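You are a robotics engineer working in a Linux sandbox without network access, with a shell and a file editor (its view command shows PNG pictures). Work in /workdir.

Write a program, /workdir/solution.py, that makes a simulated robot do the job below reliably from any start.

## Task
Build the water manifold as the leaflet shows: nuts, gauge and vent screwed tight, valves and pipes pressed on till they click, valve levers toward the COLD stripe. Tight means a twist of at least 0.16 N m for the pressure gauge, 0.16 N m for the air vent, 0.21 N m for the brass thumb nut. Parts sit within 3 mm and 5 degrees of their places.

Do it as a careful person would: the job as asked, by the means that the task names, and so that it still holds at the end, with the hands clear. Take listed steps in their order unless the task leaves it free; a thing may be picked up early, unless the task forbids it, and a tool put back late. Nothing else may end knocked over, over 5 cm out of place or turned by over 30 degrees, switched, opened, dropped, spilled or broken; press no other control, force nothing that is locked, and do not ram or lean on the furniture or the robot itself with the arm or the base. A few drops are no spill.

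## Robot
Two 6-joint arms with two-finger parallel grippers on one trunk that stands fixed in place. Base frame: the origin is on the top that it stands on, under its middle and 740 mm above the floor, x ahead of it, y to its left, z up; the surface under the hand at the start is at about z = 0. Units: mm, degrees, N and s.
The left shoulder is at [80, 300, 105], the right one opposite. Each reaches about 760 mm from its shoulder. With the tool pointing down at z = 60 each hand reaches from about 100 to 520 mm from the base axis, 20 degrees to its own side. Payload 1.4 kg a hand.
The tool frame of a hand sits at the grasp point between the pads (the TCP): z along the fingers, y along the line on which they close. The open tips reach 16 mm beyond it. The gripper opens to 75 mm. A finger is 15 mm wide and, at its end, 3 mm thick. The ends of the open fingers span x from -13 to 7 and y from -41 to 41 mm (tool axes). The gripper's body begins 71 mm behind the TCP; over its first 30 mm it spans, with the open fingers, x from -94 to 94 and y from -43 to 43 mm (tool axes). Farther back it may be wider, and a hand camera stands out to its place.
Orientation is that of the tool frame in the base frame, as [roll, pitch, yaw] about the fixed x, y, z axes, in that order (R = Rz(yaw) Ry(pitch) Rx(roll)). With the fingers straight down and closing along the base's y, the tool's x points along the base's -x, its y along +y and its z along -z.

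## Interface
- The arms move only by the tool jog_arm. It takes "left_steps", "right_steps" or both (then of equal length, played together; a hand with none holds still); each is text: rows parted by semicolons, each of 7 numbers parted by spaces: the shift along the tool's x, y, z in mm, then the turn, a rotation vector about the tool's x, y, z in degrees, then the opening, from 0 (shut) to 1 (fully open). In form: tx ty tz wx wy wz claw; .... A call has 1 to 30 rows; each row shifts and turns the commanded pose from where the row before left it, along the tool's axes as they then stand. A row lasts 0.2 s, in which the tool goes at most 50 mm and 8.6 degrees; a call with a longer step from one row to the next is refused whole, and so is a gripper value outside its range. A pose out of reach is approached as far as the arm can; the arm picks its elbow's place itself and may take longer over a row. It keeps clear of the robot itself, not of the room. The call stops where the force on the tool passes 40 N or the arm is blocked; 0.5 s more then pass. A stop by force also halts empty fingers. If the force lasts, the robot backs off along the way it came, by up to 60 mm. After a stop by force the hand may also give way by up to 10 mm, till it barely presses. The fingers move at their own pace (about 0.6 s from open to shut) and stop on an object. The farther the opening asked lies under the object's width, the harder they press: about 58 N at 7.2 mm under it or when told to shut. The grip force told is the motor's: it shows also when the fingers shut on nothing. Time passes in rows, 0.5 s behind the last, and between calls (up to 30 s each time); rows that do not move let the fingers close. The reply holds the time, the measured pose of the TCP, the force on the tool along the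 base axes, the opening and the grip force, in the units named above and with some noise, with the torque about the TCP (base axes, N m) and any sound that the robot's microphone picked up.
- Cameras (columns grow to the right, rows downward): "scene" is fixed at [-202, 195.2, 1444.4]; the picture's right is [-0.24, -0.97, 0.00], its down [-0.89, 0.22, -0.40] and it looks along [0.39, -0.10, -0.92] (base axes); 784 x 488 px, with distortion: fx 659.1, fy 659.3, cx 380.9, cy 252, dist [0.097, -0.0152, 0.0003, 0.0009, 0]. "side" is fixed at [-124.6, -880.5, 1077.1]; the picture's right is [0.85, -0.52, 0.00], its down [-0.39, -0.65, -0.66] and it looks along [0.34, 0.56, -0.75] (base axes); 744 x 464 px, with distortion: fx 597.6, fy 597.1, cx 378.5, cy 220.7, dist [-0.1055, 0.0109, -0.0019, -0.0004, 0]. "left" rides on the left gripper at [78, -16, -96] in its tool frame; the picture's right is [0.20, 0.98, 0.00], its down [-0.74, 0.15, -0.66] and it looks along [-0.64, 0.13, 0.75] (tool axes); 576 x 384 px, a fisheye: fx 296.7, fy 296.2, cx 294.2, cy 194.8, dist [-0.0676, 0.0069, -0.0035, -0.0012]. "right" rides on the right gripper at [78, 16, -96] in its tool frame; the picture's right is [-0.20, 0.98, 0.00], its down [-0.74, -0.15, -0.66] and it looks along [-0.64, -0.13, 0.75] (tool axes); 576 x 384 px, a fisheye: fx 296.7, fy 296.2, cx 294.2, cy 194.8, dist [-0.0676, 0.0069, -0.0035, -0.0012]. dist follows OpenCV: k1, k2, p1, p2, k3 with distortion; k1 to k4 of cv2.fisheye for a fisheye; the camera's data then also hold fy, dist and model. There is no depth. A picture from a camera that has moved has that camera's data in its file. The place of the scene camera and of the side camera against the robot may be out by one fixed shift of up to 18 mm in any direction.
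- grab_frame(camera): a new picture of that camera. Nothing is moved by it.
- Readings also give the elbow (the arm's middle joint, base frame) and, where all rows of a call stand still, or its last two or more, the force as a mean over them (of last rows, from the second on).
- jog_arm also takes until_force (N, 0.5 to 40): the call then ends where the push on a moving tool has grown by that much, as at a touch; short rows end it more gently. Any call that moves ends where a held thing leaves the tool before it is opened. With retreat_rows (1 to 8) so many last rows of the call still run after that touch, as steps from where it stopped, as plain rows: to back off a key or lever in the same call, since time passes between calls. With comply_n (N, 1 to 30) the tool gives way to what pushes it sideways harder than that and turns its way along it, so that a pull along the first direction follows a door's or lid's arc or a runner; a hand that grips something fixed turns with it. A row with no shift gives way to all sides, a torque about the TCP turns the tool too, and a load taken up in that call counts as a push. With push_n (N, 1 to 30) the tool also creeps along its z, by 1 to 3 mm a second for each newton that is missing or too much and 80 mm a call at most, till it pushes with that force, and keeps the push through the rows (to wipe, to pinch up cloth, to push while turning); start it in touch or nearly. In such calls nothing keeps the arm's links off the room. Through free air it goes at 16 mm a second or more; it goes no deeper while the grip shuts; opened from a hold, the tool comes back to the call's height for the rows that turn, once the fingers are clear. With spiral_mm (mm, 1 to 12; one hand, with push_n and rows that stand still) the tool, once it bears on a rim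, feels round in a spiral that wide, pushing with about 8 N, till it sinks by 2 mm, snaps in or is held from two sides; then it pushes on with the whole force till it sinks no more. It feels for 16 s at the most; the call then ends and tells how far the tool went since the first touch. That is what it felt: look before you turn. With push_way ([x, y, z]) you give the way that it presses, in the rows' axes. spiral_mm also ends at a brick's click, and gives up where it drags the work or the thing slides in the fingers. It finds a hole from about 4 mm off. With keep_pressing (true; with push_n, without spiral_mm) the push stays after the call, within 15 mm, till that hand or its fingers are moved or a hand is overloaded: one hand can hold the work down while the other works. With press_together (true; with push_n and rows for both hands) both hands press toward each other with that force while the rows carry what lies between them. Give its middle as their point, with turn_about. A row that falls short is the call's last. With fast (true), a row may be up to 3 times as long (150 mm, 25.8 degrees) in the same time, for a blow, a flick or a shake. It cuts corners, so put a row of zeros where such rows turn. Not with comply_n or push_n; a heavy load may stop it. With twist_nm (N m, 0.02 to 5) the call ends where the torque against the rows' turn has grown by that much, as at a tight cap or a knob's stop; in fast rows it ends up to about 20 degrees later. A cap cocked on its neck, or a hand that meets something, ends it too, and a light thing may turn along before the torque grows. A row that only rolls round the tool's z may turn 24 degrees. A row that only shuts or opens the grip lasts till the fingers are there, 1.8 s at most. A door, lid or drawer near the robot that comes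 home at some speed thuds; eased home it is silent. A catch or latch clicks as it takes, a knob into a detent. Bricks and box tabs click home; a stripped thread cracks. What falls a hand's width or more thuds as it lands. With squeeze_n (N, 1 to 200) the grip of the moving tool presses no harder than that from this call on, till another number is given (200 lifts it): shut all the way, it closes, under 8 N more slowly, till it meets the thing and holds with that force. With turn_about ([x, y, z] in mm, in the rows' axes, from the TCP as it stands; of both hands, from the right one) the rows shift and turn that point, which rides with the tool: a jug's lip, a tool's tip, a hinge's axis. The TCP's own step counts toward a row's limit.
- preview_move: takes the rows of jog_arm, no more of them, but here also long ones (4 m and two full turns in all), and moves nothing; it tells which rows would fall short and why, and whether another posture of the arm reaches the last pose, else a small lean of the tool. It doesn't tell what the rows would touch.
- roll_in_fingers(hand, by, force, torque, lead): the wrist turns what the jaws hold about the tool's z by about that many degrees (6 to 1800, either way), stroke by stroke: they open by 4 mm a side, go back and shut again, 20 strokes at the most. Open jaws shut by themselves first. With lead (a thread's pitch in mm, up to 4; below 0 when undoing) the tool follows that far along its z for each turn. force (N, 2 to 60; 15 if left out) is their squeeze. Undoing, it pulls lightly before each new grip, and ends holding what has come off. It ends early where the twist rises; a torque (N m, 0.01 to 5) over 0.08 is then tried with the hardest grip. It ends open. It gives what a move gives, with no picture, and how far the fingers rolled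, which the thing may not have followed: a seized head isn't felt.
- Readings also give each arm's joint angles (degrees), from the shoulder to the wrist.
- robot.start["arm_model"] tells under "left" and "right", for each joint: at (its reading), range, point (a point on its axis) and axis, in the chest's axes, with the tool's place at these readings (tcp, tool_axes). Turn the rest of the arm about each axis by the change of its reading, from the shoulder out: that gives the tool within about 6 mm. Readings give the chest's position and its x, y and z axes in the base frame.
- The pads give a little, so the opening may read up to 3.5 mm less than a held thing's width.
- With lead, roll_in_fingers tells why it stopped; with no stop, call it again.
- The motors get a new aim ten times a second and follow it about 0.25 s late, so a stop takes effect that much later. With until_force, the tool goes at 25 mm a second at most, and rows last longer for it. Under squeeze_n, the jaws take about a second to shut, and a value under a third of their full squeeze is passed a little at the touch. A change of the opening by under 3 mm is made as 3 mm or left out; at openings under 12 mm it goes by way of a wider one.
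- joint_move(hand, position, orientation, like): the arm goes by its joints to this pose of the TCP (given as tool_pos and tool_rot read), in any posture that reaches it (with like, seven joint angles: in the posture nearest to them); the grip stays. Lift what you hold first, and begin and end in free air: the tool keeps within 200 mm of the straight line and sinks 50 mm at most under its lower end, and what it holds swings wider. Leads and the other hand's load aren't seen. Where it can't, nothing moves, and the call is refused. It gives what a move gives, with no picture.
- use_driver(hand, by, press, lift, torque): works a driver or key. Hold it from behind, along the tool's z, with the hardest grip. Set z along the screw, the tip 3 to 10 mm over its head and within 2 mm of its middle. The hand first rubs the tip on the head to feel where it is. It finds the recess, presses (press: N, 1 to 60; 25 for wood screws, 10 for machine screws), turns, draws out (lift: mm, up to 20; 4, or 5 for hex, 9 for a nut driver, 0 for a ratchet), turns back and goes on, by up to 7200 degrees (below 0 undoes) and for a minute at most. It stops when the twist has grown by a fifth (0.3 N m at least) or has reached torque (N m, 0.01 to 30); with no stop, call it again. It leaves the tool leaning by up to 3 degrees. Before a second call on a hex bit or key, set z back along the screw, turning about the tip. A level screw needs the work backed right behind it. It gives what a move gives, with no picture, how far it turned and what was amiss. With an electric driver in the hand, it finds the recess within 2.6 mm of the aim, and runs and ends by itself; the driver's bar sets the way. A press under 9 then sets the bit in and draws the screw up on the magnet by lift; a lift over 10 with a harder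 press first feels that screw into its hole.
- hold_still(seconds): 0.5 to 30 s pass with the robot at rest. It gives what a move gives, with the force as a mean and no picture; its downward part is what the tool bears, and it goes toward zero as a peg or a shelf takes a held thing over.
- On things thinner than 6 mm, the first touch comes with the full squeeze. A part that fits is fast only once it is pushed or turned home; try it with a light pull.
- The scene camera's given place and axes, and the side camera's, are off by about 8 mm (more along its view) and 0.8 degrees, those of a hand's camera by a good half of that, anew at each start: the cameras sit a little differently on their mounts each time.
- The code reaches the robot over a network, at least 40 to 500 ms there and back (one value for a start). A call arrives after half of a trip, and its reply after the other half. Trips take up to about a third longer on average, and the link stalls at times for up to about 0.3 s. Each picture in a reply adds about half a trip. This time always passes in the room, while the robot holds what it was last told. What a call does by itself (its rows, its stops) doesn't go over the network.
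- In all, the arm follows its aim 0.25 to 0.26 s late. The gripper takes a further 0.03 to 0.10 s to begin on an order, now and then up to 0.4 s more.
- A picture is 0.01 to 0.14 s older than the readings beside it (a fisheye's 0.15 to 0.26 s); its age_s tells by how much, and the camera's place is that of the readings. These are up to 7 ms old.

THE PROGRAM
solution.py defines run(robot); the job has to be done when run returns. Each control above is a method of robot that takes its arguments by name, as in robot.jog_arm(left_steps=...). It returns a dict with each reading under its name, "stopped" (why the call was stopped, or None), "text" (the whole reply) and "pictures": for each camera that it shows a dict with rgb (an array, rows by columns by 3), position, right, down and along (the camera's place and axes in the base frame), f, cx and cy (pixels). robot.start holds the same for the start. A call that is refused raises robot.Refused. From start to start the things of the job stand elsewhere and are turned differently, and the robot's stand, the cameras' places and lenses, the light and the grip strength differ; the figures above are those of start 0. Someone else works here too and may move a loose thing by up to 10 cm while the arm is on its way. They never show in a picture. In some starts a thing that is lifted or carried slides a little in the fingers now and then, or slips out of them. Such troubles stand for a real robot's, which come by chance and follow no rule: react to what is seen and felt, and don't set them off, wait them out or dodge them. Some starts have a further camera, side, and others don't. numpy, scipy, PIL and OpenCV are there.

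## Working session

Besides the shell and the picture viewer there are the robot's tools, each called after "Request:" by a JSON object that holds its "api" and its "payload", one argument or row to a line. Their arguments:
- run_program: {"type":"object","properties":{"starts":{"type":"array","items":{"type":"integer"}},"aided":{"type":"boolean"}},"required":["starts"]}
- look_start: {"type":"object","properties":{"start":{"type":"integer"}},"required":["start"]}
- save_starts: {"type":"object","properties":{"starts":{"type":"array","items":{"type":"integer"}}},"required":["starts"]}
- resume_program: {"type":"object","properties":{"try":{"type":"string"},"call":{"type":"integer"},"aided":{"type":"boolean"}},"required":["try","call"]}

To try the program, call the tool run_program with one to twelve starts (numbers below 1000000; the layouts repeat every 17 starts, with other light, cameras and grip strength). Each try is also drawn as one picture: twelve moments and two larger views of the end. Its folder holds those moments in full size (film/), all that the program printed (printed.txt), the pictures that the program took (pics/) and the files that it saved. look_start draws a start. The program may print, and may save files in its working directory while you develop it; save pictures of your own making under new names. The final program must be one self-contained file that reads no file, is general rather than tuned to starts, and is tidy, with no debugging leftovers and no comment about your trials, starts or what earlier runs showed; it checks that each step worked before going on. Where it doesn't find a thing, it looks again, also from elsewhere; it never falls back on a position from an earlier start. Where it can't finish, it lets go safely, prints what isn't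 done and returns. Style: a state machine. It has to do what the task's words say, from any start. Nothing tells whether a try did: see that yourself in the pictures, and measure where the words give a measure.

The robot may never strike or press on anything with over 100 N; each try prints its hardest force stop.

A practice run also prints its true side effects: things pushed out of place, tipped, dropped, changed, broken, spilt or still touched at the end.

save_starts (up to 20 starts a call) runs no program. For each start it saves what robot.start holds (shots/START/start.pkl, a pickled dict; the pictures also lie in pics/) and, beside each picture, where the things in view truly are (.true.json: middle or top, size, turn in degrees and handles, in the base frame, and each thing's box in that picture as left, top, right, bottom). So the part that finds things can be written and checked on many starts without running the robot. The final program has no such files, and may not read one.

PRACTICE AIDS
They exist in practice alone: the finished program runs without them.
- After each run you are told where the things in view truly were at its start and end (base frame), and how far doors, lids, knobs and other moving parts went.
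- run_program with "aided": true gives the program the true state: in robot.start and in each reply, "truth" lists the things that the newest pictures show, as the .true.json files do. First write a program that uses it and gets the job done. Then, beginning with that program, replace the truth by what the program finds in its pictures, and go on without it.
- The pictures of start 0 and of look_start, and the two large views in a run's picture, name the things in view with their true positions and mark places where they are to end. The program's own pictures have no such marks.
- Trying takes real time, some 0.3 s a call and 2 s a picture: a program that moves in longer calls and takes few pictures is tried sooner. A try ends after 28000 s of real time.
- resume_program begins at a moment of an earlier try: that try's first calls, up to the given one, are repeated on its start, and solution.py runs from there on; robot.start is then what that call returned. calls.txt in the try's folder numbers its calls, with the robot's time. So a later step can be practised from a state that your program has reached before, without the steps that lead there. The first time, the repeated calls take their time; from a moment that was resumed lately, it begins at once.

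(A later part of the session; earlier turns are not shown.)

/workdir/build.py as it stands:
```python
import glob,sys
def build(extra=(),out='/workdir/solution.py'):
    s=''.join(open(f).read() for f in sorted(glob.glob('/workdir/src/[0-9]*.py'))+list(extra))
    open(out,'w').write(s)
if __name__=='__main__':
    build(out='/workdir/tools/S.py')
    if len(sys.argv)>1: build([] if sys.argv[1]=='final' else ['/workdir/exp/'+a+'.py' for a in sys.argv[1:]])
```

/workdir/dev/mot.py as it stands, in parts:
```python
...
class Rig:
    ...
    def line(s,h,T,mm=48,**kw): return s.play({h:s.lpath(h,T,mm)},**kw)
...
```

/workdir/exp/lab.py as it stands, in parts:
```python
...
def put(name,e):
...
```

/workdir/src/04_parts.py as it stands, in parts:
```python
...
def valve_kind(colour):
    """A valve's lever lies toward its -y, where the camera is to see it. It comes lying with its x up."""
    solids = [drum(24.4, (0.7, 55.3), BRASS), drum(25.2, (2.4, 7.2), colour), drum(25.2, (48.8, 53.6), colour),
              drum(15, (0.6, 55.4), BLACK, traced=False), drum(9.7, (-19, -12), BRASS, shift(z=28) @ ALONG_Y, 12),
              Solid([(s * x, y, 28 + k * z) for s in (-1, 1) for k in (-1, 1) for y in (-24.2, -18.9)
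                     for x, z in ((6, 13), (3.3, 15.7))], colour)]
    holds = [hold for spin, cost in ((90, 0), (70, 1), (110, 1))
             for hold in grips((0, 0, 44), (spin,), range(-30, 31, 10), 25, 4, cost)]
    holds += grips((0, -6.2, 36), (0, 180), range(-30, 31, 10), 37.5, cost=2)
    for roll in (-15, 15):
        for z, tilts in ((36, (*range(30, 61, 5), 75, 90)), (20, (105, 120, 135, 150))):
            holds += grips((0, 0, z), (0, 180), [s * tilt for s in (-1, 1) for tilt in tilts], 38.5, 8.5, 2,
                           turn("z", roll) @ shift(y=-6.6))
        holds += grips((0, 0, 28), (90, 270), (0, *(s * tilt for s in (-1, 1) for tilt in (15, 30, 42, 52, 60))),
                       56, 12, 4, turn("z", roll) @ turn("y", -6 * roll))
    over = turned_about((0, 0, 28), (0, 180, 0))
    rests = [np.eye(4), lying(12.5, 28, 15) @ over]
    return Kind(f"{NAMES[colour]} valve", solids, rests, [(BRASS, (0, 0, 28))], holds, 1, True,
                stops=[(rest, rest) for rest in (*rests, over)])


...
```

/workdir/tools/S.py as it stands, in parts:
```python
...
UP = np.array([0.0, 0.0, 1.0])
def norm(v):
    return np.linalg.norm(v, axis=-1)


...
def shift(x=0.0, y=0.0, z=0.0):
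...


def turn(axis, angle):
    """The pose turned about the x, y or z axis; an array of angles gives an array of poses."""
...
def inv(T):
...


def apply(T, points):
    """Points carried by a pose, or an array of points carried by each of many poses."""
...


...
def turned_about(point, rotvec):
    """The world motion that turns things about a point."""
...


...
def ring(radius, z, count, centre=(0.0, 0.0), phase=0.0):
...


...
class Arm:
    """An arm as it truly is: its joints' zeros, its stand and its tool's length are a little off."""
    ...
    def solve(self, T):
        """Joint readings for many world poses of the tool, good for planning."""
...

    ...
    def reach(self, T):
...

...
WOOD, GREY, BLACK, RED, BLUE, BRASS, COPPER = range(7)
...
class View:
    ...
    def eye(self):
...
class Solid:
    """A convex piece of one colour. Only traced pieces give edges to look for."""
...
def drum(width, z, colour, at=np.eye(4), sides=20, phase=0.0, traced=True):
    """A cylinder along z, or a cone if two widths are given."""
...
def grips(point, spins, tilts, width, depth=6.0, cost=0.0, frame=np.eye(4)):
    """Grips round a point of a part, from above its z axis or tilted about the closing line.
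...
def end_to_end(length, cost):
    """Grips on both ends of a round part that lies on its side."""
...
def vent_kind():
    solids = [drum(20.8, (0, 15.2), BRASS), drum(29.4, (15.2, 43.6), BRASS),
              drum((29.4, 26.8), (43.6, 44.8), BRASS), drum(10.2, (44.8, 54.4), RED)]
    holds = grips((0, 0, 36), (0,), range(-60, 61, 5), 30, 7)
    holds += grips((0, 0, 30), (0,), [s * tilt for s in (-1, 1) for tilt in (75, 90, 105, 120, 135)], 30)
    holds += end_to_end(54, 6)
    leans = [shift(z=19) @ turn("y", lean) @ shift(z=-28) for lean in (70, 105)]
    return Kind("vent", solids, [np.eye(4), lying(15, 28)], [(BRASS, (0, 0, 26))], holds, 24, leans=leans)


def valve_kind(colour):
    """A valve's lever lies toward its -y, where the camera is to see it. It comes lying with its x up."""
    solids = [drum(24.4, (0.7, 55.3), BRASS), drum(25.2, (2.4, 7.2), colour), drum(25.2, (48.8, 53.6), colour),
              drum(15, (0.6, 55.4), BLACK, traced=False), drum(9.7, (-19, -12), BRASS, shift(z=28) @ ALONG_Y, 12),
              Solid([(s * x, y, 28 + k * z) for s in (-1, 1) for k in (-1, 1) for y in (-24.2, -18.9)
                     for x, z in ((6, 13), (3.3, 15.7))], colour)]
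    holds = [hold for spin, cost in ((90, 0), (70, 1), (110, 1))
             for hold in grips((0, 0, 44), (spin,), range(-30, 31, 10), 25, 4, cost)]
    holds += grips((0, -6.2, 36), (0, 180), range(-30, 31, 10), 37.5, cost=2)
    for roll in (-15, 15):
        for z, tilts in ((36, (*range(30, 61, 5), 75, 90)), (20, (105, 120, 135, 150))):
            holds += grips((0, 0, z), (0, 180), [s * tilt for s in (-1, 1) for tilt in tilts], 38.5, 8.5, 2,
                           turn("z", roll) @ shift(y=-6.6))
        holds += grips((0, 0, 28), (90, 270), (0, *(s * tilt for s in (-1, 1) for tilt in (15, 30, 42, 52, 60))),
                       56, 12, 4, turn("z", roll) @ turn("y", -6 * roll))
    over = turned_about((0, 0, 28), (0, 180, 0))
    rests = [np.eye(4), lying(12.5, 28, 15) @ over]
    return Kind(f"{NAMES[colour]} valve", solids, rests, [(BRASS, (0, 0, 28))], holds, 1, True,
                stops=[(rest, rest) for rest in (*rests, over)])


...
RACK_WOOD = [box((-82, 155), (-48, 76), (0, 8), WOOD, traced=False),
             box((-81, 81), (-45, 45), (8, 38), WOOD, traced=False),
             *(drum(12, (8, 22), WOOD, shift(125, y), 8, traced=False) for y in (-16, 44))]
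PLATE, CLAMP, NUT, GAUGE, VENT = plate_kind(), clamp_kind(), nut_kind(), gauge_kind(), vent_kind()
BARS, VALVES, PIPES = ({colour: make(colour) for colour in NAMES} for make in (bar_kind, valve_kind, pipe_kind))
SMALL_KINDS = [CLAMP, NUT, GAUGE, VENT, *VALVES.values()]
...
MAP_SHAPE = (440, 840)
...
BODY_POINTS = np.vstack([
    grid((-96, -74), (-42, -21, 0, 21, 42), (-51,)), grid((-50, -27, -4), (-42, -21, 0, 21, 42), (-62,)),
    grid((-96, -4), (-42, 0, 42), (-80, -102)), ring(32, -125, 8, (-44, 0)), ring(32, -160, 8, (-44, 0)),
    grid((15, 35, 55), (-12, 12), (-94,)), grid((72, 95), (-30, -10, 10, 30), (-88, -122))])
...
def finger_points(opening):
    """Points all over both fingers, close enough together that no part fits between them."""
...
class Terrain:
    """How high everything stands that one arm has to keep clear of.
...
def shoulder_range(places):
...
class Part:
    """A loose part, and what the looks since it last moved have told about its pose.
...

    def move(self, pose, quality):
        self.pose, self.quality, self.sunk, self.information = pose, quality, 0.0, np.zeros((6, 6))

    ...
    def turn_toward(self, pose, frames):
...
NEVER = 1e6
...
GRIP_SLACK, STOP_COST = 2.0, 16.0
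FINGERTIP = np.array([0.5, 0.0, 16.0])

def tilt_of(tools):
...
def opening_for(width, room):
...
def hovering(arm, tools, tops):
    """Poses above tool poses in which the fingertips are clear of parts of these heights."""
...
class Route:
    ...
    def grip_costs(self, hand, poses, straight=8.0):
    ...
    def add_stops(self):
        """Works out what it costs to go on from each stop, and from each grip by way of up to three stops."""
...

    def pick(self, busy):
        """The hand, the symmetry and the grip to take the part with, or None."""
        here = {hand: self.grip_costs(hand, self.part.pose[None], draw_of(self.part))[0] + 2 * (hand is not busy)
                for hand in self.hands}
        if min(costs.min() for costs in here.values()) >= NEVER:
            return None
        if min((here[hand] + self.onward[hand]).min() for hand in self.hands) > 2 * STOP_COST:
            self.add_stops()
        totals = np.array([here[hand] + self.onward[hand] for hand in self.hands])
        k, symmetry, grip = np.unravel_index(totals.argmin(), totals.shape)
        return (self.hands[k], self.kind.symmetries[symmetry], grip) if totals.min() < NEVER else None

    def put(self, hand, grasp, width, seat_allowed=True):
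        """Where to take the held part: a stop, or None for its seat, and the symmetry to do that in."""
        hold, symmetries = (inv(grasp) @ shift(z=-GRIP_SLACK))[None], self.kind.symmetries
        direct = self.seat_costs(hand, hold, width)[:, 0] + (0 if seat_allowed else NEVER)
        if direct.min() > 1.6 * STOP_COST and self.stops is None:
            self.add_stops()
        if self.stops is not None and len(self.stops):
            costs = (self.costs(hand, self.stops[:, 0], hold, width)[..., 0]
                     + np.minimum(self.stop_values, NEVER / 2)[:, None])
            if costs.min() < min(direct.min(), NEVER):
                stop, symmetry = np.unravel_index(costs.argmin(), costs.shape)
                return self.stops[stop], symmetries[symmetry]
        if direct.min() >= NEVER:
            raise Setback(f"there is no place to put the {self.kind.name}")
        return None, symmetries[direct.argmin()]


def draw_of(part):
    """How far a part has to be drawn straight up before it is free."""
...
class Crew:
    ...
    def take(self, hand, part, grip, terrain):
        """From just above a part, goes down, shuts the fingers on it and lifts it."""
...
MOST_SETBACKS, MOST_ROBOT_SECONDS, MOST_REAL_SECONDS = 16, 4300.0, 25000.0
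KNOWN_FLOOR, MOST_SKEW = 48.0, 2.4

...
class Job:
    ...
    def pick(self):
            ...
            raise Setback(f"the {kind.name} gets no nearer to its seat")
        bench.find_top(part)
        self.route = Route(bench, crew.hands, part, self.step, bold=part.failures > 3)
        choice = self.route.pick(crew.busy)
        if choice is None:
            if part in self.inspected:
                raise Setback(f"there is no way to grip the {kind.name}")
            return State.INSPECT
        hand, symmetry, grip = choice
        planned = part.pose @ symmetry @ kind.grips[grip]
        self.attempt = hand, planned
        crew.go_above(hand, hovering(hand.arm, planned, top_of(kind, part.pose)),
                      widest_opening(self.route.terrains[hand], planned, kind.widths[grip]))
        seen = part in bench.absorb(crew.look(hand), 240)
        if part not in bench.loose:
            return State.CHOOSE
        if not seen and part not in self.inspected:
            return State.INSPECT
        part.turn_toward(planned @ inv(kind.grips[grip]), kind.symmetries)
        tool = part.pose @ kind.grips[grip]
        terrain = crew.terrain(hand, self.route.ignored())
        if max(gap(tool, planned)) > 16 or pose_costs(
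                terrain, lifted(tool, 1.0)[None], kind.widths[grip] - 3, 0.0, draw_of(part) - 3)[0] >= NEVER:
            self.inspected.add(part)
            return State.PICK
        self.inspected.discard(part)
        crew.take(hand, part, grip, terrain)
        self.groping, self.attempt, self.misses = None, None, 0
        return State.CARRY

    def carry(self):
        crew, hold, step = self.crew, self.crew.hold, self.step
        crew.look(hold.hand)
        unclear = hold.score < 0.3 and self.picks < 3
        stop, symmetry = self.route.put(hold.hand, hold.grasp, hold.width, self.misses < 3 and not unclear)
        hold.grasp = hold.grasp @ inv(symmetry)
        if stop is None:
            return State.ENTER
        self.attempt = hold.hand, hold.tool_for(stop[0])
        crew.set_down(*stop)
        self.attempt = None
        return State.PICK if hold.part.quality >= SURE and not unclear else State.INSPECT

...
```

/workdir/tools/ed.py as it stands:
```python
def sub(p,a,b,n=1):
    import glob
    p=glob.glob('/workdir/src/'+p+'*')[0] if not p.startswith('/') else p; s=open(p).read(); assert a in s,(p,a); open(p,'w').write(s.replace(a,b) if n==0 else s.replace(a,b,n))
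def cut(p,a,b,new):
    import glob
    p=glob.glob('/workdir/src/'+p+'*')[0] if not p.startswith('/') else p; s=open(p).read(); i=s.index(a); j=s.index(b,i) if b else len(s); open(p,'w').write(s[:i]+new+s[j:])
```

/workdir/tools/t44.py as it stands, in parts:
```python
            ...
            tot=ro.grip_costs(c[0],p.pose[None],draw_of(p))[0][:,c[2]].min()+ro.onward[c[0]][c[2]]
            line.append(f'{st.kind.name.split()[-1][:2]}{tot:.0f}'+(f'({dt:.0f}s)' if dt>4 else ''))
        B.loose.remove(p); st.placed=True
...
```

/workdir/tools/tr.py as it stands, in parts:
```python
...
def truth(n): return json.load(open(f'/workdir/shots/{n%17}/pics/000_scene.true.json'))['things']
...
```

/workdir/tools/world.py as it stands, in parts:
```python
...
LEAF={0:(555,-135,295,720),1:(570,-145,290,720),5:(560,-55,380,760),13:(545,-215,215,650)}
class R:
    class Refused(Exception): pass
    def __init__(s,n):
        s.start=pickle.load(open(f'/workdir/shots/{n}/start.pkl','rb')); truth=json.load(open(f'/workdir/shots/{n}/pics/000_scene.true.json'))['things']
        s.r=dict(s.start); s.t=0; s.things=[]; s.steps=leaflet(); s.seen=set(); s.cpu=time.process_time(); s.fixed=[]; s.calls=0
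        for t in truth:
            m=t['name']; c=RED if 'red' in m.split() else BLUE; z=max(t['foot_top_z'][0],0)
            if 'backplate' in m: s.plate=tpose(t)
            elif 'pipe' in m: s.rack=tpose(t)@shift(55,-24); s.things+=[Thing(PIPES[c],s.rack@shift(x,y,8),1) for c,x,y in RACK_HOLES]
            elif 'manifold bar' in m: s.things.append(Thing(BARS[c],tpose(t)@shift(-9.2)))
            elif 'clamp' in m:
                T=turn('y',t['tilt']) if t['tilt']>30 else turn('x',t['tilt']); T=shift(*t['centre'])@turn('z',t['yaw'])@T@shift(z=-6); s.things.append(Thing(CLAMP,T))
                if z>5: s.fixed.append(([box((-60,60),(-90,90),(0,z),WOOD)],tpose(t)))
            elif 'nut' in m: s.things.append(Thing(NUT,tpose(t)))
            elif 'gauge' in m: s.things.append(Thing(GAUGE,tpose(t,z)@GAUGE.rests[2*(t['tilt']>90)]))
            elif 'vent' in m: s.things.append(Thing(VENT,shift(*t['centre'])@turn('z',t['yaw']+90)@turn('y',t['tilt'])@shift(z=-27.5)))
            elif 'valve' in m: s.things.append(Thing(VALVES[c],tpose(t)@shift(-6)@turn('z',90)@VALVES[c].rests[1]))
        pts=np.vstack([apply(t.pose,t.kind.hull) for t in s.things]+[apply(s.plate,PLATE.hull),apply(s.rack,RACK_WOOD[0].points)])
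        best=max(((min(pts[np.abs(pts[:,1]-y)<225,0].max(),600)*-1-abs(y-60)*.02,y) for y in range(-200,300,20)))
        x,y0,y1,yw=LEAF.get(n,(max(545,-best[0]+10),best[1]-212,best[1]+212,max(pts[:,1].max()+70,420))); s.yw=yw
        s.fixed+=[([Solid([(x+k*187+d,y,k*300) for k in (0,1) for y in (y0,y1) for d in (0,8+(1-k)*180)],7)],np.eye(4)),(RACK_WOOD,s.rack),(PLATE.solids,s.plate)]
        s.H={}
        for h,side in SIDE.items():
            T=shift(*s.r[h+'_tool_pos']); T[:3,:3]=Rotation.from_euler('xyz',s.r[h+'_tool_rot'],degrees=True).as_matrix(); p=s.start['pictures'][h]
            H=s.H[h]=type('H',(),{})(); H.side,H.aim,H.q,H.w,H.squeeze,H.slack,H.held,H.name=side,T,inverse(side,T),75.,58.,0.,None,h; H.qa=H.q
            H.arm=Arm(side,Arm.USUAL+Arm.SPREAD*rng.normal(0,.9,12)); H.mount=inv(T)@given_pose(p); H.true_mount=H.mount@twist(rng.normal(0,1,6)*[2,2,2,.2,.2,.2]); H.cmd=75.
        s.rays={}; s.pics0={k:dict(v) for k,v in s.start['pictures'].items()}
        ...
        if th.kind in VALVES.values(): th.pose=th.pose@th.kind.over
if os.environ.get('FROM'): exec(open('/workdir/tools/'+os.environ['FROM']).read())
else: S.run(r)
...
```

View /workdir/v/a.png

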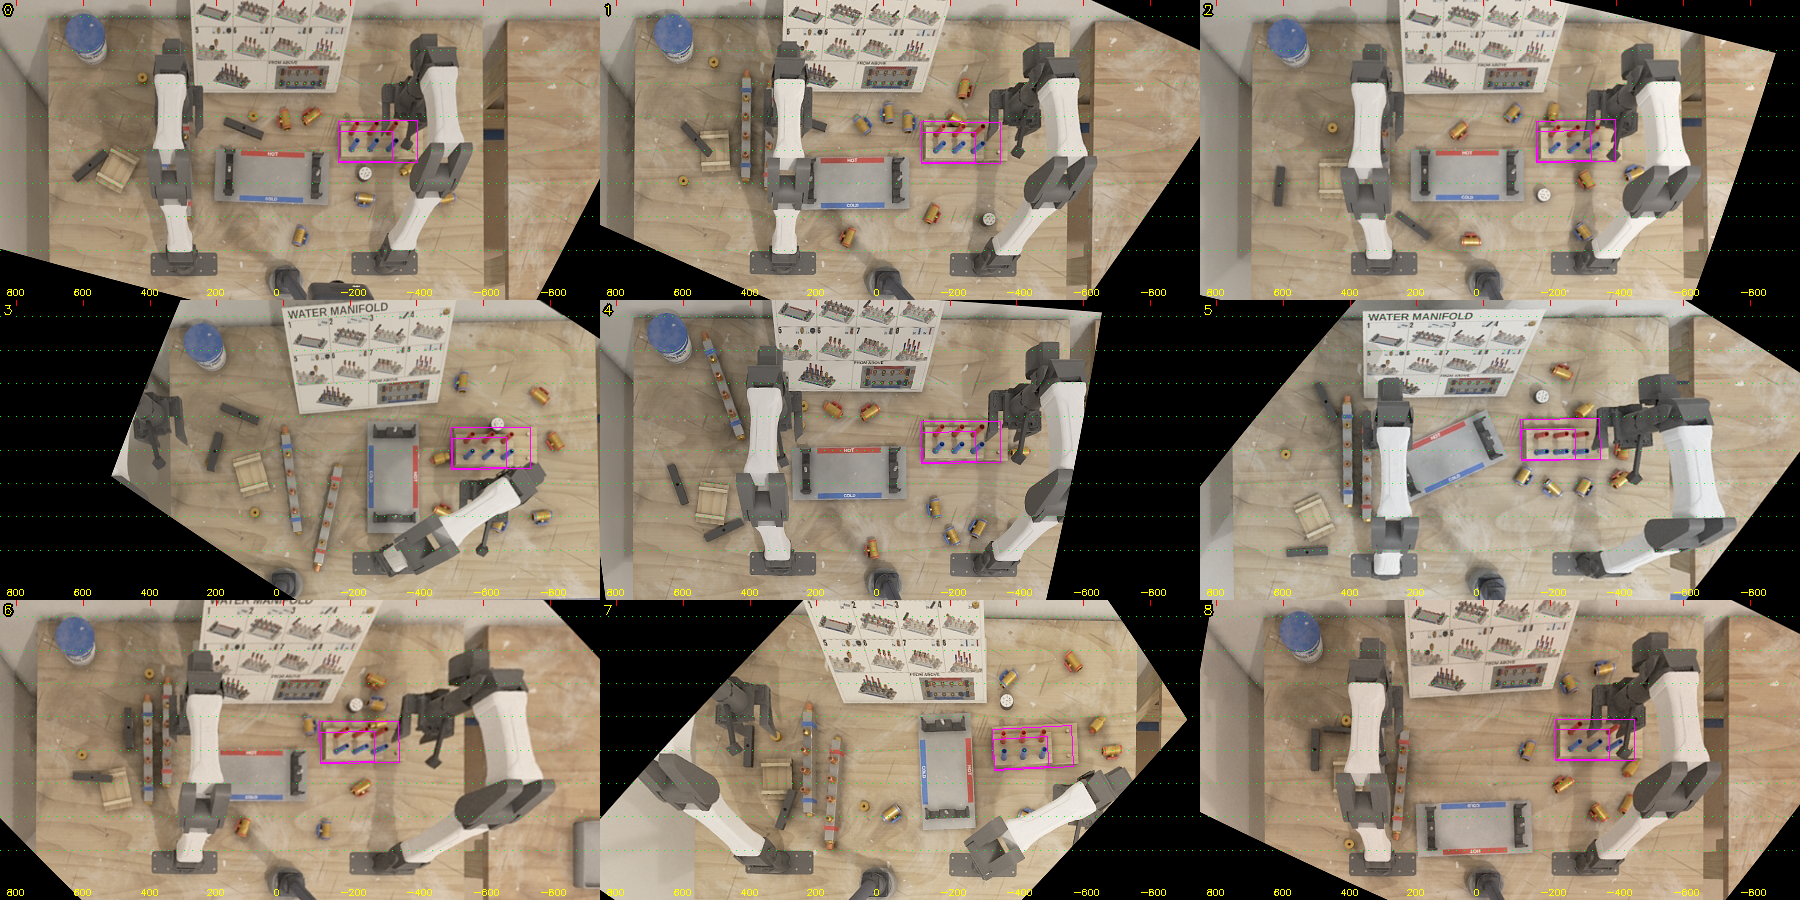

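View /workdir/v/b.png

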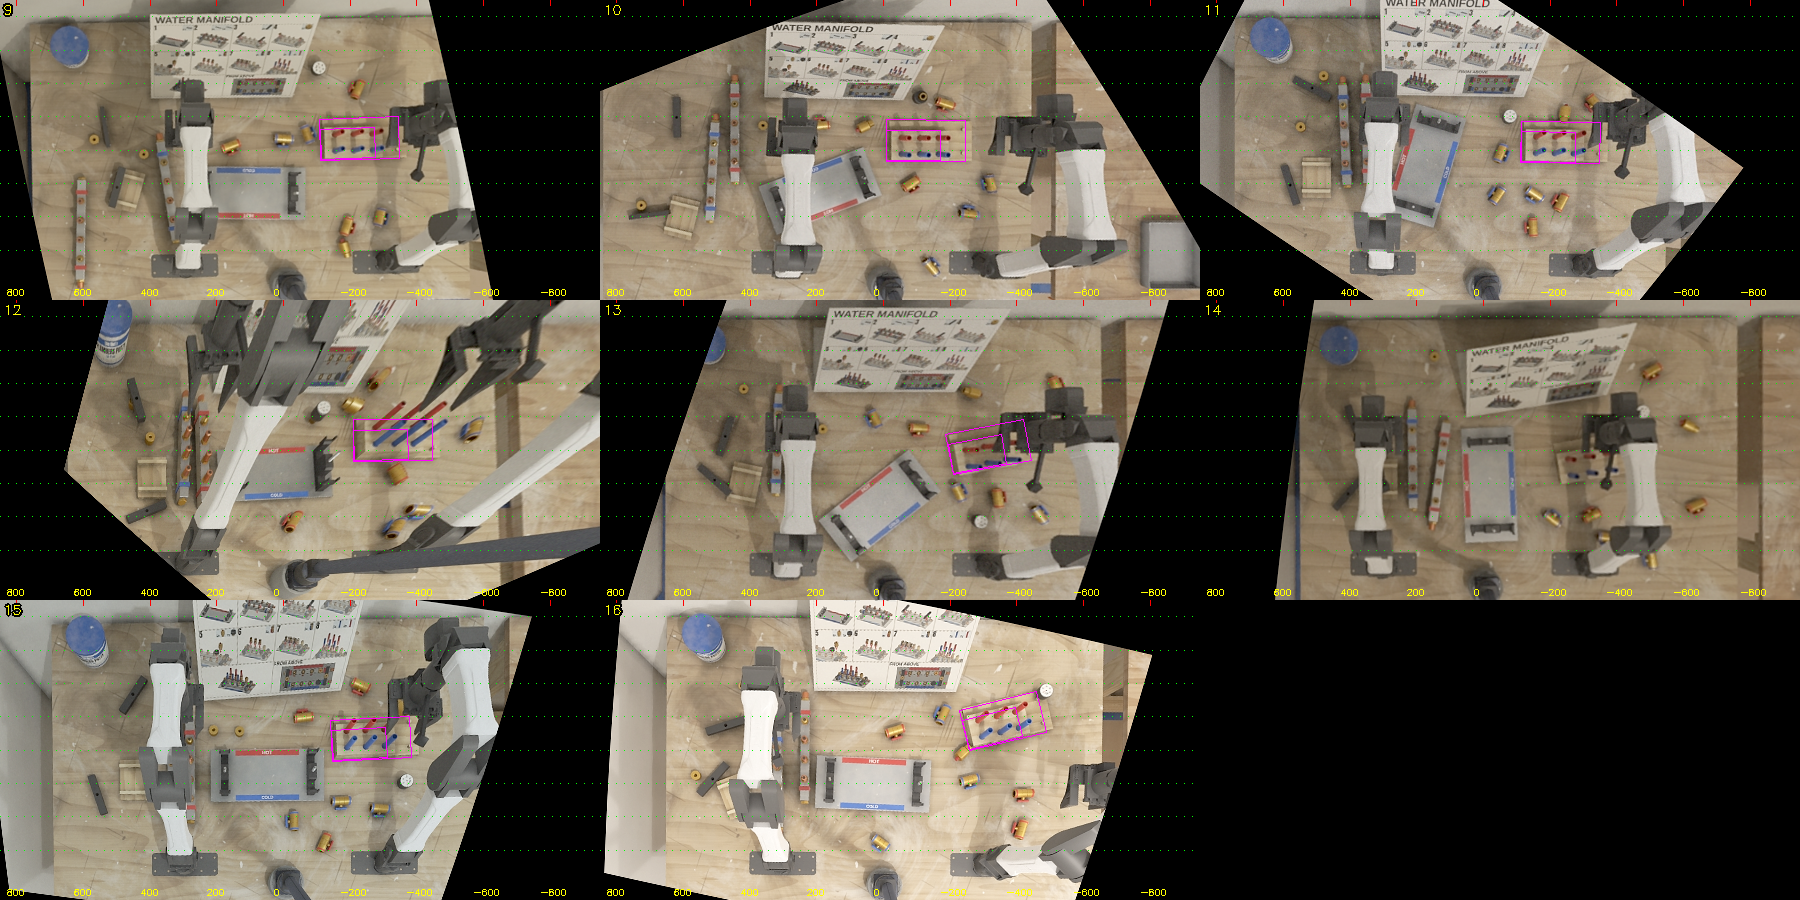

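```bash
cd /workdir/tools; cat > /tmp/e.py <<'EOF'
import sys; sys.path.insert(0,'/workdir/tools')
from ed import *
W='/workdir/tools/world.py'
cut(W,"LEAF={","class R:","""LEAF={0:(574,265,574,-164,710,700,570),1:(574,316,574,-116,740,720,620),2:(574,235,574,-185,690,710,560),3:(511,-50,544,-464,350,670,220),4:(580,316,580,-116,750,700,620),5:(562,355,562,-65,760,700,630),6:(548,235,548,-188,740,700,600),7:(548,121,548,-308,560,700,420),8:(559,220,586,-206,660,700,540),9:(559,397,559,-32,760,690,630),10:(556,355,556,-80,800,700,670),11:(562,295,562,-125,745,690,620),12:(574,205,574,-224,650,700,510),13:(574,205,574,-236,650,700,510),14:(502,49,574,-380,570,700,420),15:(556,241,580,-176,700,700,560),16:(580,208,580,-218,670,700,520)}
""")
cut(W,"        best=max(((min(pts","        s.H={}","""        x0,y0,x1,y1,s.yw,cx,cy=LEAF[n]
        s.fixed+=[([Solid([(x+k*187+d,y,k*300) for k in (0,1) for x,y in ((x0,y0),(x1,y1)) for d in (0,8+(1-k)*180)],7),drum(100,(0,115),BLUE,shift(cx,cy))],np.eye(4)),(RACK_WOOD,s.rack),(PLATE.solids,s.plate)]
""")
sub('04',"""    holds += end_to_end(54, 6)
""","""    holds += [hold for z in (21, 30, 39) for hold in grips((0, 0, z), (0,), (-105, -90, -75, 75, 90, 105), 30, 11, 8)]
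    holds += end_to_end(54, 6)
""")
sub('04',"for tilt in (15, 30, 42, 52, 60))),","for tilt in (15, 28, 36, 42, 47, 54))),")
sub('09',"FINGERTIP = np","SKEWS = np.array([0 * UP, *(yaw * UP + roll for yaw in (-24, -12, 0, 12, 24) for roll in (0 * UP, *ring(13, 0, 6)))])\nFINGERTIP = np")
cut('09',"    def pick(self, busy):","    def put(self",'''    def pick(self, busy):
        """The hand, the skew, the symmetry and the grip to take the part with, or None."""
        for skews in (SKEWS[:1], SKEWS[:len(SKEWS) if self.kind in SMALL_KINDS else 1]):
            poses = np.array([self.part.askew(skew) for skew in skews])
            here = np.array([self.grip_costs(hand, poses, draw_of(self.part)) + 2 * (hand is not busy)
                             + norm(skews * [2, 2, 1])[:, None, None] for hand in self.hands])
            if here.min() < NEVER and self.stops is None and self.totals(here).min() > 2 * STOP_COST:
                self.add_stops()
            totals = self.totals(here)
            if totals.min() < NEVER:
                k, skew, symmetry, grip = np.unravel_index(totals.argmin(), totals.shape)
                return self.hands[k], skews[skew], self.kind.symmetries[symmetry], grip
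        return None

    def totals(self, here):
        return here + np.array([self.onward[hand] for hand in self.hands])[:, None, None]

''')
sub('08',"""    def move(self, pose, quality):""",'''    def askew(self, skew):
        """The pose to which fingers that come a little askew, by this rotation vector, turn the part."""
        pose = turned_about(self.centre, skew) @ self.pose
        lowest = [apply(T, self.kind.hull)[:, 2].min() for T in (self.pose, pose)]
        return shift(z=0.6 * (lowest[0] - lowest[1])) @ pose

    def move(self, pose, quality):''')
sub('12',"""        hand, symmetry, grip = choice
        planned = part.pose @ symmetry @ kind.grips[grip]
""","""        hand, skew, symmetry, grip = choice
        aligned, planned = part.pose @ symmetry, part.askew(skew) @ symmetry @ kind.grips[grip]
""")
sub('12',"""        part.turn_toward(planned @ inv(kind.grips[grip]), kind.symmetries)
        tool = part.pose @ kind.grips[grip]
""","""        part.turn_toward(aligned, kind.symmetries)
        tool = part.askew(skew) @ kind.grips[grip]
""")
sub('12',"""        crew.take(hand, part, grip, terrain)
        self.groping, self.attempt, self.misses = None, None, 0
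""","""        part.pose = part.askew(skew)
        crew.take(hand, part, grip, terrain)
        self.groping, self.attempt, self.misses = None, None, MOST_MISSES * skew.any()
""")
sub('12',"self.misses < 3 and not unclear","self.misses < MOST_MISSES and not unclear")
sub('12',"KNOWN_FLOOR, MOST_SKEW = 48.0, 2.4","KNOWN_FLOOR, MOST_SKEW, MOST_MISSES = 48.0, 2.4, 3")
T='/workdir/tools/t44.py'
cut(T,"            tot=ro","            line.append(f'{st.kind.name.split()","            tot=ro.grip_costs(c[0],p.askew(c[1])[None],draw_of(p))[0][:,c[3]].min()+ro.onward[c[0]][c[3]]\n")
sub(T,"{tot:.0f}'+","{tot:.0f}'+(f'<{c[0].name[0]} {c[1].round().astype(int).tolist()}>' if c[1].any() else '')+")
EOF
python /tmp/e.py; cd ..; grep -n "pick" exp/lab.py; python build.py lab; cd tools; (LAYOUTS="1 2 3 5" FROM=t44.py python world.py 100 &  LAYOUTS="6 7 14 16" FROM=t44.py python world.py 101; wait)
```

```text
3:import pickle, os, re, traceback, resource
9:    with open(name+'.pkl','ab') as f: pickle.dump(e,f)
48:        if name not in ('choose','search'): say(name.upper(),(f'{s.bench.steps.index(s.step)}:{s.step.kind.name}' if s.step else ''),(r1(s.part.centre),round(float(s.part.quality),2)) if s.part and name in ('pick','inspect') else '')
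67:@after(Route,'pick')Traceback (most recent call last):
  File "/workdir/tools/world.py", line 204, in <module>
    if os.environ.get('FROM'): exec(open('/workdir/tools/'+os.environ['FROM']).read())
                               ~~~~^^^^^^^^^^^^^^^^^^^^^^^^^^^^^^^^^^^^^^^^^^^^^^^^^^^
  File "<string>", line 13, in <module>
  File "/workdir/off/101/solution.py", line 2840, in new
    r=old(s,*a,**k); f(s,r,*a,**k); return r
                     ~^^^^^^^^^^^^
  File "/workdir/off/101/solution.py", line 2892, in _
    if r: t=s.part.pose@r[1]@s.kind.grips[r[2]]; say('   route',r[0].name,'grip',r[2],'tilt',round(tilt_of(t)),'finish',round(min(s.finish[r[0]][r[2]],999)),'onward',round(min(s.onward[r[0]][r[2]],999)))
            ~~~~~~~~~~~^~~~~
ValueError: matmul: Input operand 1 has a mismatch in its core dimension 0, with gufunc signature (n?,k),(k,m?)->(n?,m?) (size 3 is different from 4)
Traceback (most recent call last):
  File "/workdir/tools/world.py", line 204, in <module>
    if os.environ.get('FROM'): exec(open('/workdir/tools/'+os.environ['FROM']).read())
                               ~~~~^^^^^^^^^^^^^^^^^^^^^^^^^^^^^^^^^^^^^^^^^^^^^^^^^^^
  File "<string>", line 13, in <module>
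  File "/workdir/off/100/solution.py", line 2840, in new
    r=old(s,*a,**k); f(s,r,*a,**k); return r
                     ~^^^^^^^^^^^^
  File "/workdir/off/100/solution.py", line 2892, in _
    if r: t=s.part.pose@r[1]@s.kind.grips[r[2]]; say('   route',r[0].name,'grip',r[2],'tilt',round(tilt_of(t)),'finish',round(min(s.finish[r[0]][r[2]],999)),'onward',round(min(s.onward[r[0]][r[2]],999)))
            ~~~~~~~~~~~^~~~~
ValueError: matmul: Input operand 1 has a mismatch in its core dimension 0, with gufunc signature (n?,k),(k,m?)->(n?,m?) (size 3 is different from 4)
```

```bash
cd /workdir; cat exp/lab.py; sed -i "s/t=s.part.pose@r\[1\]@s.kind.grips\[r\[2\]\]; say('   route',r\[0\].name,'grip',r\[2\],/t=s.part.askew(r[1])@r[2]@s.kind.grips[r[3]]; say('   route',r[0].name,'grip',r[3],'skew'*int(r[1].any()) and r1(r[1]),/; s/s.finish\[r\[0\]\]\[r\[2\]\]/s.finish[r[0]][r[3]]/; s/s.onward\[r\[0\]\]\[r\[2\]\]/s.onward[r[0]][r[3]]/" exp/lab.py;  python build.py lab; cd tools; (LAYOUTS="1 2 3 5" FROM=t44.py python world.py 100 &  LAYOUTS="6 7 14 16" FROM=t44.py python world.py 101; wait)
```

```text
import pickle, os, re, traceback, resource
np.set_printoptions(precision=1,suppress=True,linewidth=200)
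NOW=[0.0]; TRUTH=[None]; PICS=[0]; JOB=[None]
def say(*a):
    with open('say.txt','a') as f: f.write(f'[{NOW[0]:.0f}] '+' '.join(map(str,a))+'\n')
def put(name,e):
    with open(name+'.pkl','ab') as f: pickle.dump(e,f)
def remark(r): return [l for l in (r.get('text') or '').split('\n') if l and not l.startswith(('left_','right_','chest','time_s')) and 'joints allow' not in l]
def startno():
    m=re.search(r'start(\d+)',os.getcwd()); return int(m.group(1)) if m else int(os.environ.get('START',0))
def after(cls,name):
    def deco(f):
        old=getattr(cls,name)
        def new(s,*a,**k):
            r=old(s,*a,**k); f(s,r,*a,**k); return r
        setattr(cls,name,new)
    return deco
def r1(x): return np.round(np.asarray(x,float),1).tolist()
def caller():
    return [f.name for f in traceback.extract_stack()[:-2] if f.name not in ('new','run','<module>','play','steer','wrapped','logged')][-5:]
@after(Hand,'note')
def _(s,_r,reply):
    NOW[0]=reply['time_s']; rm=remark(reply)
    put('trace',dict(hand=s.name,aim=s.aim,q=s.q,tool=s.tool,opening=s.opening,r={k[len(s.name)+1:]:v for k,v in reply.items() if k.startswith(s.name)},t=NOW[0],text=rm,stopped=reply['stopped'],by=caller()))
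    if reply['stopped'] or any('heard' in l for l in rm): say('   !',caller()[-3:],' | '.join(rm)[:160])
LAST=[None]
def flush():
    if LAST[0] is not None: put('log',LAST[0]); LAST[0]=None
def picture(s):
    if not s.rested: s.play([s.aim])
    g=s.robot.grab_frame(camera=s.name); p=g['pictures'][s.name]; TRUTH[0]=g.get('truth') or TRUTH[0]; flush(); PICS[0]+=1; B=JOB[0].bench; h=JOB[0].crew.hold
    LAST[0]=dict(n=PICS[0],tag=' '.join(caller()[-3:]),hand=s.name,pic=p,q=s.q,slack=s.slack,width=s.width,truth=TRUTH[0],tool=s.tool,mount=s.mount,tone=s.tone,t=NOW[0],bodies=[],
        chart=np.array([B.chart.seen,B.chart.wood,B.chart.ridges,B.chart.stood_on],np.float16),errors=JOB[0].calibration and JOB[0].calibration.state,plate=B.plate,rack=B.rack,loose=[(x.kind.name,x.pose,x.quality,x.hole) for x in B.loose],steps=[(x.placed,x.fast,x.turned) for x in B.steps],hold=h and (h.part.kind.name,h.grasp,h.score),step=JOB[0].step and B.steps.index(JOB[0].step))
    return p
Hand.picture=picture
KINDS=[PLATE,CLAMP,NUT,GAUGE,VENT,*BARS.values(),*VALVES.values(),*PIPES.values()]
_fit=fit; FITS=[]
def fit(view,solids,T,*a,**k):
    f=_fit(view,solids,T,*a,**k); name=next((k.name for k in KINDS if k.solids is solids),'assembly'); FITS.append((name,round(f.score,2),f.count)); del FITS[:-4]
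    if LAST[0] and view.rgb is LAST[0]['pic']['rgb']: LAST[0]['bodies'].append((name,f.pose,f.score,f.count))
    return f
def logged(name):
    old=getattr(Job,name)
    def wrapped(s):
        c=time.process_time(); JOB[0]=s
        if name not in ('choose','search'): say(name.upper(),(f'{s.bench.steps.index(s.step)}:{s.step.kind.name}' if s.step else ''),(r1(s.part.centre),round(float(s.part.quality),2)) if s.part and name in ('pick','inspect') else '')
        try: return old(s)
        except Exception as e:
            say('  ##',type(e).__name__,e,'' if isinstance(e,Setback) else traceback.format_exc()); raise
        finally:
            if time.process_time()-c>8 and not os.environ.get('START'): say('   cpu',round(time.process_time()-c))
    setattr(Job,name,wrapped)
for _s in State:
    if _s is not State.END: logged(_s.name.lower())
@after(Calibration,'update')
def _(s,r,hand,q,slack,view,found):
    if not r or found.score<.75: say('   calib',hand.name,r,round(found.score,2))
@after(Job,'chart_anew')
def _(s,r): say('   plate',r1(s.calibration.state[24:]),'errors',r1(s.calibration.state[:24])); stock(s.bench)
def stock(B): say('   stock',', '.join(f'{p.kind.name} {p.centre.round().astype(int).tolist()} {p.quality:.2f}' for p in B.loose if not p.hole),'| rack',B.rack is not None)
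@after(Job,'search')
def _(s,r):
    say('SEARCH',s.crew.busy.name,'lacking',[k.name for k in KINDS[1:] if s.bench.lacking(k,SURE)>0],'->',r.name)
    if r is not State.CHOOSE or not any(s.bench.lacking(k,SURE)>0 for k in KINDS[1:]): stock(s.bench)
@after(Route,'pick')
def _(s,r,busy):
    if r: t=s.part.pose@r[1]@s.kind.grips[r[2]]; say('   route',r[0].name,'grip',r[2],'tilt',round(tilt_of(t)),'finish',round(min(s.finish[r[0]][r[2]],999)),'onward',round(min(s.onward[r[0]][r[2]],999)))
@after(Route,'put')
def _(s,r,*a,**k):
    if r[0] is not None: say('   stop at',r1(r[0][0][:3,3]))
_feel=Crew.feel
def feel(s,view):
    g=s.hold.grasp; _feel(s,view); m=s.hold.part.kind.middle; say(f'   #{PICS[0]} feel {s.hold.score:.2f}',r1(apply(s.hold.grasp,m)-apply(g,m)),r1(untwist(s.hold.grasp@inv(g))[3:]))
Crew.feel=feel
@after(Crew,'take')
def _(s,r,hand,part,*a): say(f'   #{PICS[0]} took q{part.quality:.2f}',r1(part.centre),'width',hand.width,'F',r1(hand.reading('wrist_force')))
@after(Fitter,'sight_seat')
def _(s,r,view,step): say(f'   #{PICS[0]} seat',FITS[-2 if step.carrier else -1:],r1(untwist(inv(s.bench.plate@step.seat)@r)))
@after(Fitter,'see_placed')
def _(s,r,step):
    say(f'   placed? fit {r[0].fit.score:.2f} n{r[0].fit.count} share {r[0].share:.2f} vis {r[0].visible:.2f}',r1(r[1]),'turned',round(step.turned),'fast',step.fast)
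    if TRUTH[0]:
        P=[t for t in TRUTH[0] if 'backplate' in t['name']]; ts=[t for t in TRUTH[0] if step.kind.name.split()[-1] in t['name']]
        if P and ts:
            c=apply(s.bench.plate@step.seat,step.kind.middle); t=min(ts,key=lambda t:norm(c-t['centre'])); T=shift(*P[0]['centre'][:2])@turn('z',P[0]['yaw'])
            say('   truth',t['name'],r1(apply(inv(T),t['centre'])),round(wrap(t['yaw']-P[0]['yaw'])),t['tilt'],t['foot_top_z'],'plate',P[0]['centre'][:2],P[0]['yaw'])
@after(Groping,'missed')
def _(s,r,offset):
    c=JOB[0].crew; say('   peck',r1(FOOT[0]),'tilt',round(tilt_of(c.hold.hand.tool)),'F',r1(c.hold.hand.reading('wrist_force')))
FOOT=[None]
@after(Fitter,'foot')
def _(s,r,seat): FOOT[0]=r
@after(Fitter,'lay')
def _(s,r,step,seat): say('   laid',r,r1(FOOT[0]))
@after(Hand,'exert')
def _(s,r,forces,point,**k): say('   exert',round(-forces[-1][2]),'tool',r1(s.tool[:3,3]),'F',r1(s.reading('wrist_force')))
@after(Fitter,'press')
def _(s,r,step,seat): say('   pressed',step.fast,r1(s.foot(seat)))
@after(Fitter,'thumb')
def _(s,r,step): say('   thumbed',step.fast)
@after(Fitter,'screw_on')
def _(s,r,step,seat): say('   screwed on',s.hold.span,r1(s.foot(seat)))
@after(Fitter,'best_strokes')
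def _(s,r,step): say('   strokes',r[0].name,'tilt',round(tilt_of(r[1])),'span',r[3])
@after(Hand,'sweep')
def _(s,r,tools,push=0,**k):
    if push: say('   stroke lag',round(wrap(heading(s.tool[:3,1])-heading(tools[-1][:3,1])),1),'off',r1((s.tool-tools[-1])[:3,3]),'w',s.width,'turned',round(JOB[0].step.turned),'M',s.reading('moment')[2],k,(r or '')[:60])
@after(Hand,'anchor')
def _(s,r): say('   anchor',s.adrift)
@after(Job,'finish')
def _(s,r): flush(); say('END cpu',round(time.process_time()),'MB',resource.getrusage(0).ru_maxrss//1024,'pics',PICS[0])
6 ba1 ba0 cl2 cl3 nu1 nu23 ve54<r [0, 0, -12]> ga4 va45 va28 va56 va27 va49 va27 pi14 pi10 pi9 pi13 pi9 pi5
1 ba1 ba1 cl1 cl57 nu0 nu24 ve54<r [0, 0, 12]> ga1 va45 va27 va49 va46 va50 va50 pi13 pi9 pi6 pi10 pi7 pi5
2 ba1 ba1 cl0 cl3 nu0 nu13 ve55 ga1 va48 va28 va49 va27<r [0, 0, -24]> va45 va48 pi11 pi9 pi6 pi9 pi6 pi5
7 ba3 ba17 cl19 cl5 nu3 nu24 ve49 ga4 va28 va48 va57<r [0, 0, 12]> va28 va27 va57 pi4 pi3 pi3 pi5 pi3 pi3
14 ba6 ba2 cl1 cl4 nu1 nu39 ve47 ga3 va29 va28 va58 va50<r [-6, 11, 0]> va48 va28 pi3 pi5 pi5 pi3 pi3 pi4
3 ba0 ba17 cl18 cl21 nu1 nu17 ve44 ga22 va27 va54<r [0, 0, 12]> [red valve [560, -777] r691 NONE grip] va26 va26 va62 pi3 pi4 pi5 pi3 pi3 pi5
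16 ba1 ba16 cl0 cl5 nu0 nu23 ve49 ga17 va48 va46 va29 va45 va45 va49 pi9 pi6 pi5 pi7 pi5 pi4
5 ba1 ba0 cl0 cl5 nu0 nu15 ve62 ga18 va45 va46 va30 va28 va47 va28 pi18 pi14 pi14 pi13 pi9 pi9
```

```bash
cd /workdir/tools; cat > t48.py <<'EOF'
from lg import *
import S
n=3; T=[t for t in truth(n) if 'valve' in t['name']]; print([(t['centre'],t['yaw'],t['size']) for t in T])
t=max(T,key=lambda t:shoulder_range(np.array(t['centre']))); k=VALVES[RED]
p=Part(k,shift(*t['centre'][:2])@turn('z',t['yaw'])@shift(-6)@turn('z',90)@k.rests[1]); print(p.pose.round(2),p.centre)
arm=Arm(-1); ter=Terrain(np.zeros(MAP_SHAPE,np.float32),arm,0)
rows=[]
for sk in SKEWS:
    tools=p.askew(sk)@k.grips; q=arm.solve(tools)
    for i in np.flatnonzero((tools[:,2,2]<-.3)&(arm.reach(tools)>0)):
        fp=apply(tools[i],finger_points(opening_for(k.widths[i],10))); bp=apply(tools[i],BODY_POINTS)
        rows.append((min(fp[:,2].min(),bp[:,2].min()),sk.round(),k.widths[i],round(tilt_of(tools[i])),round(tools[i,2,1],2),q[i].round(),fp[:,2].min().round(),bp[:,2].min().round(),arm.reach(hovering(arm,tools[i],25.)).round()))
for r in sorted(rows,key=lambda r:-r[0])[:14]: print(*r[1:])
EOF
python t48.py
```

```text
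[([415.0, -813.0, 11.0], 123.0, [25.0, 38.0, 56.0]), ([215.0, -478.0, 11.0], -24.0, [25.0, 38.0, 56.0]), ([560.0, -777.0, 11.0], -41.0, [25.0, 38.0, 56.0]), ([188.0, -772.0, 11.0], -172.0, [25.0, 38.0, 56.0]), ([173.0, -648.0, 11.0], -114.0, [25.0, 38.0, 56.0]), ([601.0, -537.0, 11.0], 84.0, [25.0, 38.0, 56.0])]
[[   0.2    -0.73   -0.66  573.84]
 [  -0.17    0.63   -0.75 -751.93]
 [   0.97    0.26   -0.     12.5 ]
 [   0.      0.      0.      1.  ]] [ 559.66 -776.71   11.01]
[ -6.  11. -24.] 25.0 61 -0.78 [-51.  62.  55.  12.  49. -93.] -5.0 3.0 25.0
[ -6.  11. -24.] 25.0 66 -0.78 [-54.  69.  44.  20.  37. -97.] -7.0 -12.0 21.0
[ -6.  11. -12.] 25.0 70 -0.93 [ -55.   67.   55.    6.   35. -114.] -17.0 3.0 4.0
[ -6.  11. -24.] 25.0 71 -0.93 [ -52.   60.   73.  -16.   47. -102.] -18.0 3.0 15.0
[-13.   0. -12.] 25.0 70 -0.89 [ -55.   67.   53.    8.   34. -106.] -19.0 -6.0 11.0
[  7.  11. -24.] 25.0 64 -0.68 [-53.  67.  46.  18.  42. -83.] -7.0 -20.0 35.0
[ -6.  11. -24.] 25.0 72 -0.93 [ -54.   64.   62.   -4.   35. -107.] -20.0 1.0 10.0
[-13.   0. -24.] 25.0 71 -0.9 [-52.  60.  71. -15.  46. -92.] -21.0 -9.0 26.0
[  7.  11. -24.] 25.0 72 -0.89 [-53.  61.  69. -14.  43. -90.] -22.0 -16.0 29.0
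[  7.  11. -24.] 25.0 71 -0.68 [-55.  74.  36.  22.  31. -84.] -10.0 -37.0 29.0
```

```bash
cd /workdir; sed -i 's/turn("z", roll) @ turn("y", -6 \* roll))/turn("z", roll) @ turn("y", 6 * roll))/' src/04_parts.py; python build.py lab; cd tools; python t48.py | tail -14;  (LAYOUTS="2 3 12" FROM=t44.py python world.py 100 &  LAYOUTS="7 14 4" FROM=t44.py python world.py 101; wait)
```

```text
[ -7. -11.   0.] 56.0 49 0.04 [-45.  74.  23.  35.  86.  -1.] 3.0 5.0 33.0
[ -7. -11. -12.] 56.0 49 0.07 [-43.  74.  21.  36.  95.   9.] 3.0 6.0 33.0
[-6. 11. 12.] 56.0 49 -0.2 [-43.  70.  31.  30.  87. -19.] 1.0 4.0 22.0
[-6. 11.  0.] 56.0 51 -0.21 [-41.  69.  33.  27.  98. -10.] 1.0 1.0 24.0
[-13.   0.  12.] 56.0 50 -0.18 [-44.  68.  35.  26.  87. -18.] 1.0 1.0 28.0
[-13.   0.  24.] 56.0 49 -0.2 [-46.  74.  22.  36.  77. -28.] 1.0 4.0 36.0
[  7. -11. -24.] 56.0 50 0.22 [-43.  69.  32.  29.  99.  24.] 0.0 3.0 26.0
[  7. -11. -12.] 56.0 51 0.22 [-45.  67.  38.  24.  88.  14.] 0.0 0.0 31.0
[-13.   0.   0.] 56.0 51 -0.17 [-41.  67.  36.  25.  97.  -8.] 1.0 -1.0 28.0
[ -6.  11. -12.] 56.0 52 -0.22 [-39.  75.  22.  33. 109.  -1.] 1.0 -2.0 32.0
[  7. -11.   0.] 56.0 52 0.21 [-47.  68.  35.  25.  77.   5.] 0.0 -3.0 26.0
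[-13.   0. -12.] 56.0 52 -0.15 [-39.  71.  29.  29. 107.   2.] 1.0 -3.0 36.0
[ -6.  11. -24.] 25.0 61 -0.78 [-51.  62.  55.  12.  49. -93.] -5.0 3.0 25.0
[0. 0. 0.] 56.0 54 0.0 [-44.  63.  47.  16.  88.  -2.] 5.0 -6.0 41.0
2 ba1 ba1 cl0 cl3 nu0 nu14 ve52 ga1 va48 va28 va49 va28<r [13, 0, 24]> va45 va48 pi10 pi9 pi6 pi9 pi6 pi5
7 ba3 ba7 cl18 cl5 nu2 nu23 ve49 ga2 va27 va47 va55 va27 va28 va55 pi3 pi3 pi3 pi4 pi3 pi3
14 ba5 ba2 cl1 cl4 nu1 nu39 ve49 ga4 va29 va28 va58 va52<r [0, 0, -12]> va48 va28 pi4 pi5 pi5 pi3 pi3 pi4
3 ba0 ba17 cl18 cl19 nu2 nu17 ve45 ga27 va29 va55<r [0, 0, 12]> [red valve [560, -777] r691 NONE grip] va28 va27 va64 pi5 pi5 pi6 pi4 pi4 pi5
4 ba0 ba5 cl0 cl3 nu1 nu7 ve28 ga2 va27 va28 va50 va27 va27 va46 pi14 pi11 pi9 pi13 pi9 pi6
12 ba1 ba1 cl0 cl6 nu1 nu22 ve56 ga2 va51 va46 va55 va28<r [-13, 0, -24]> va27 va49 pi9 pi6 pi5 pi6 pi5 pi3
```

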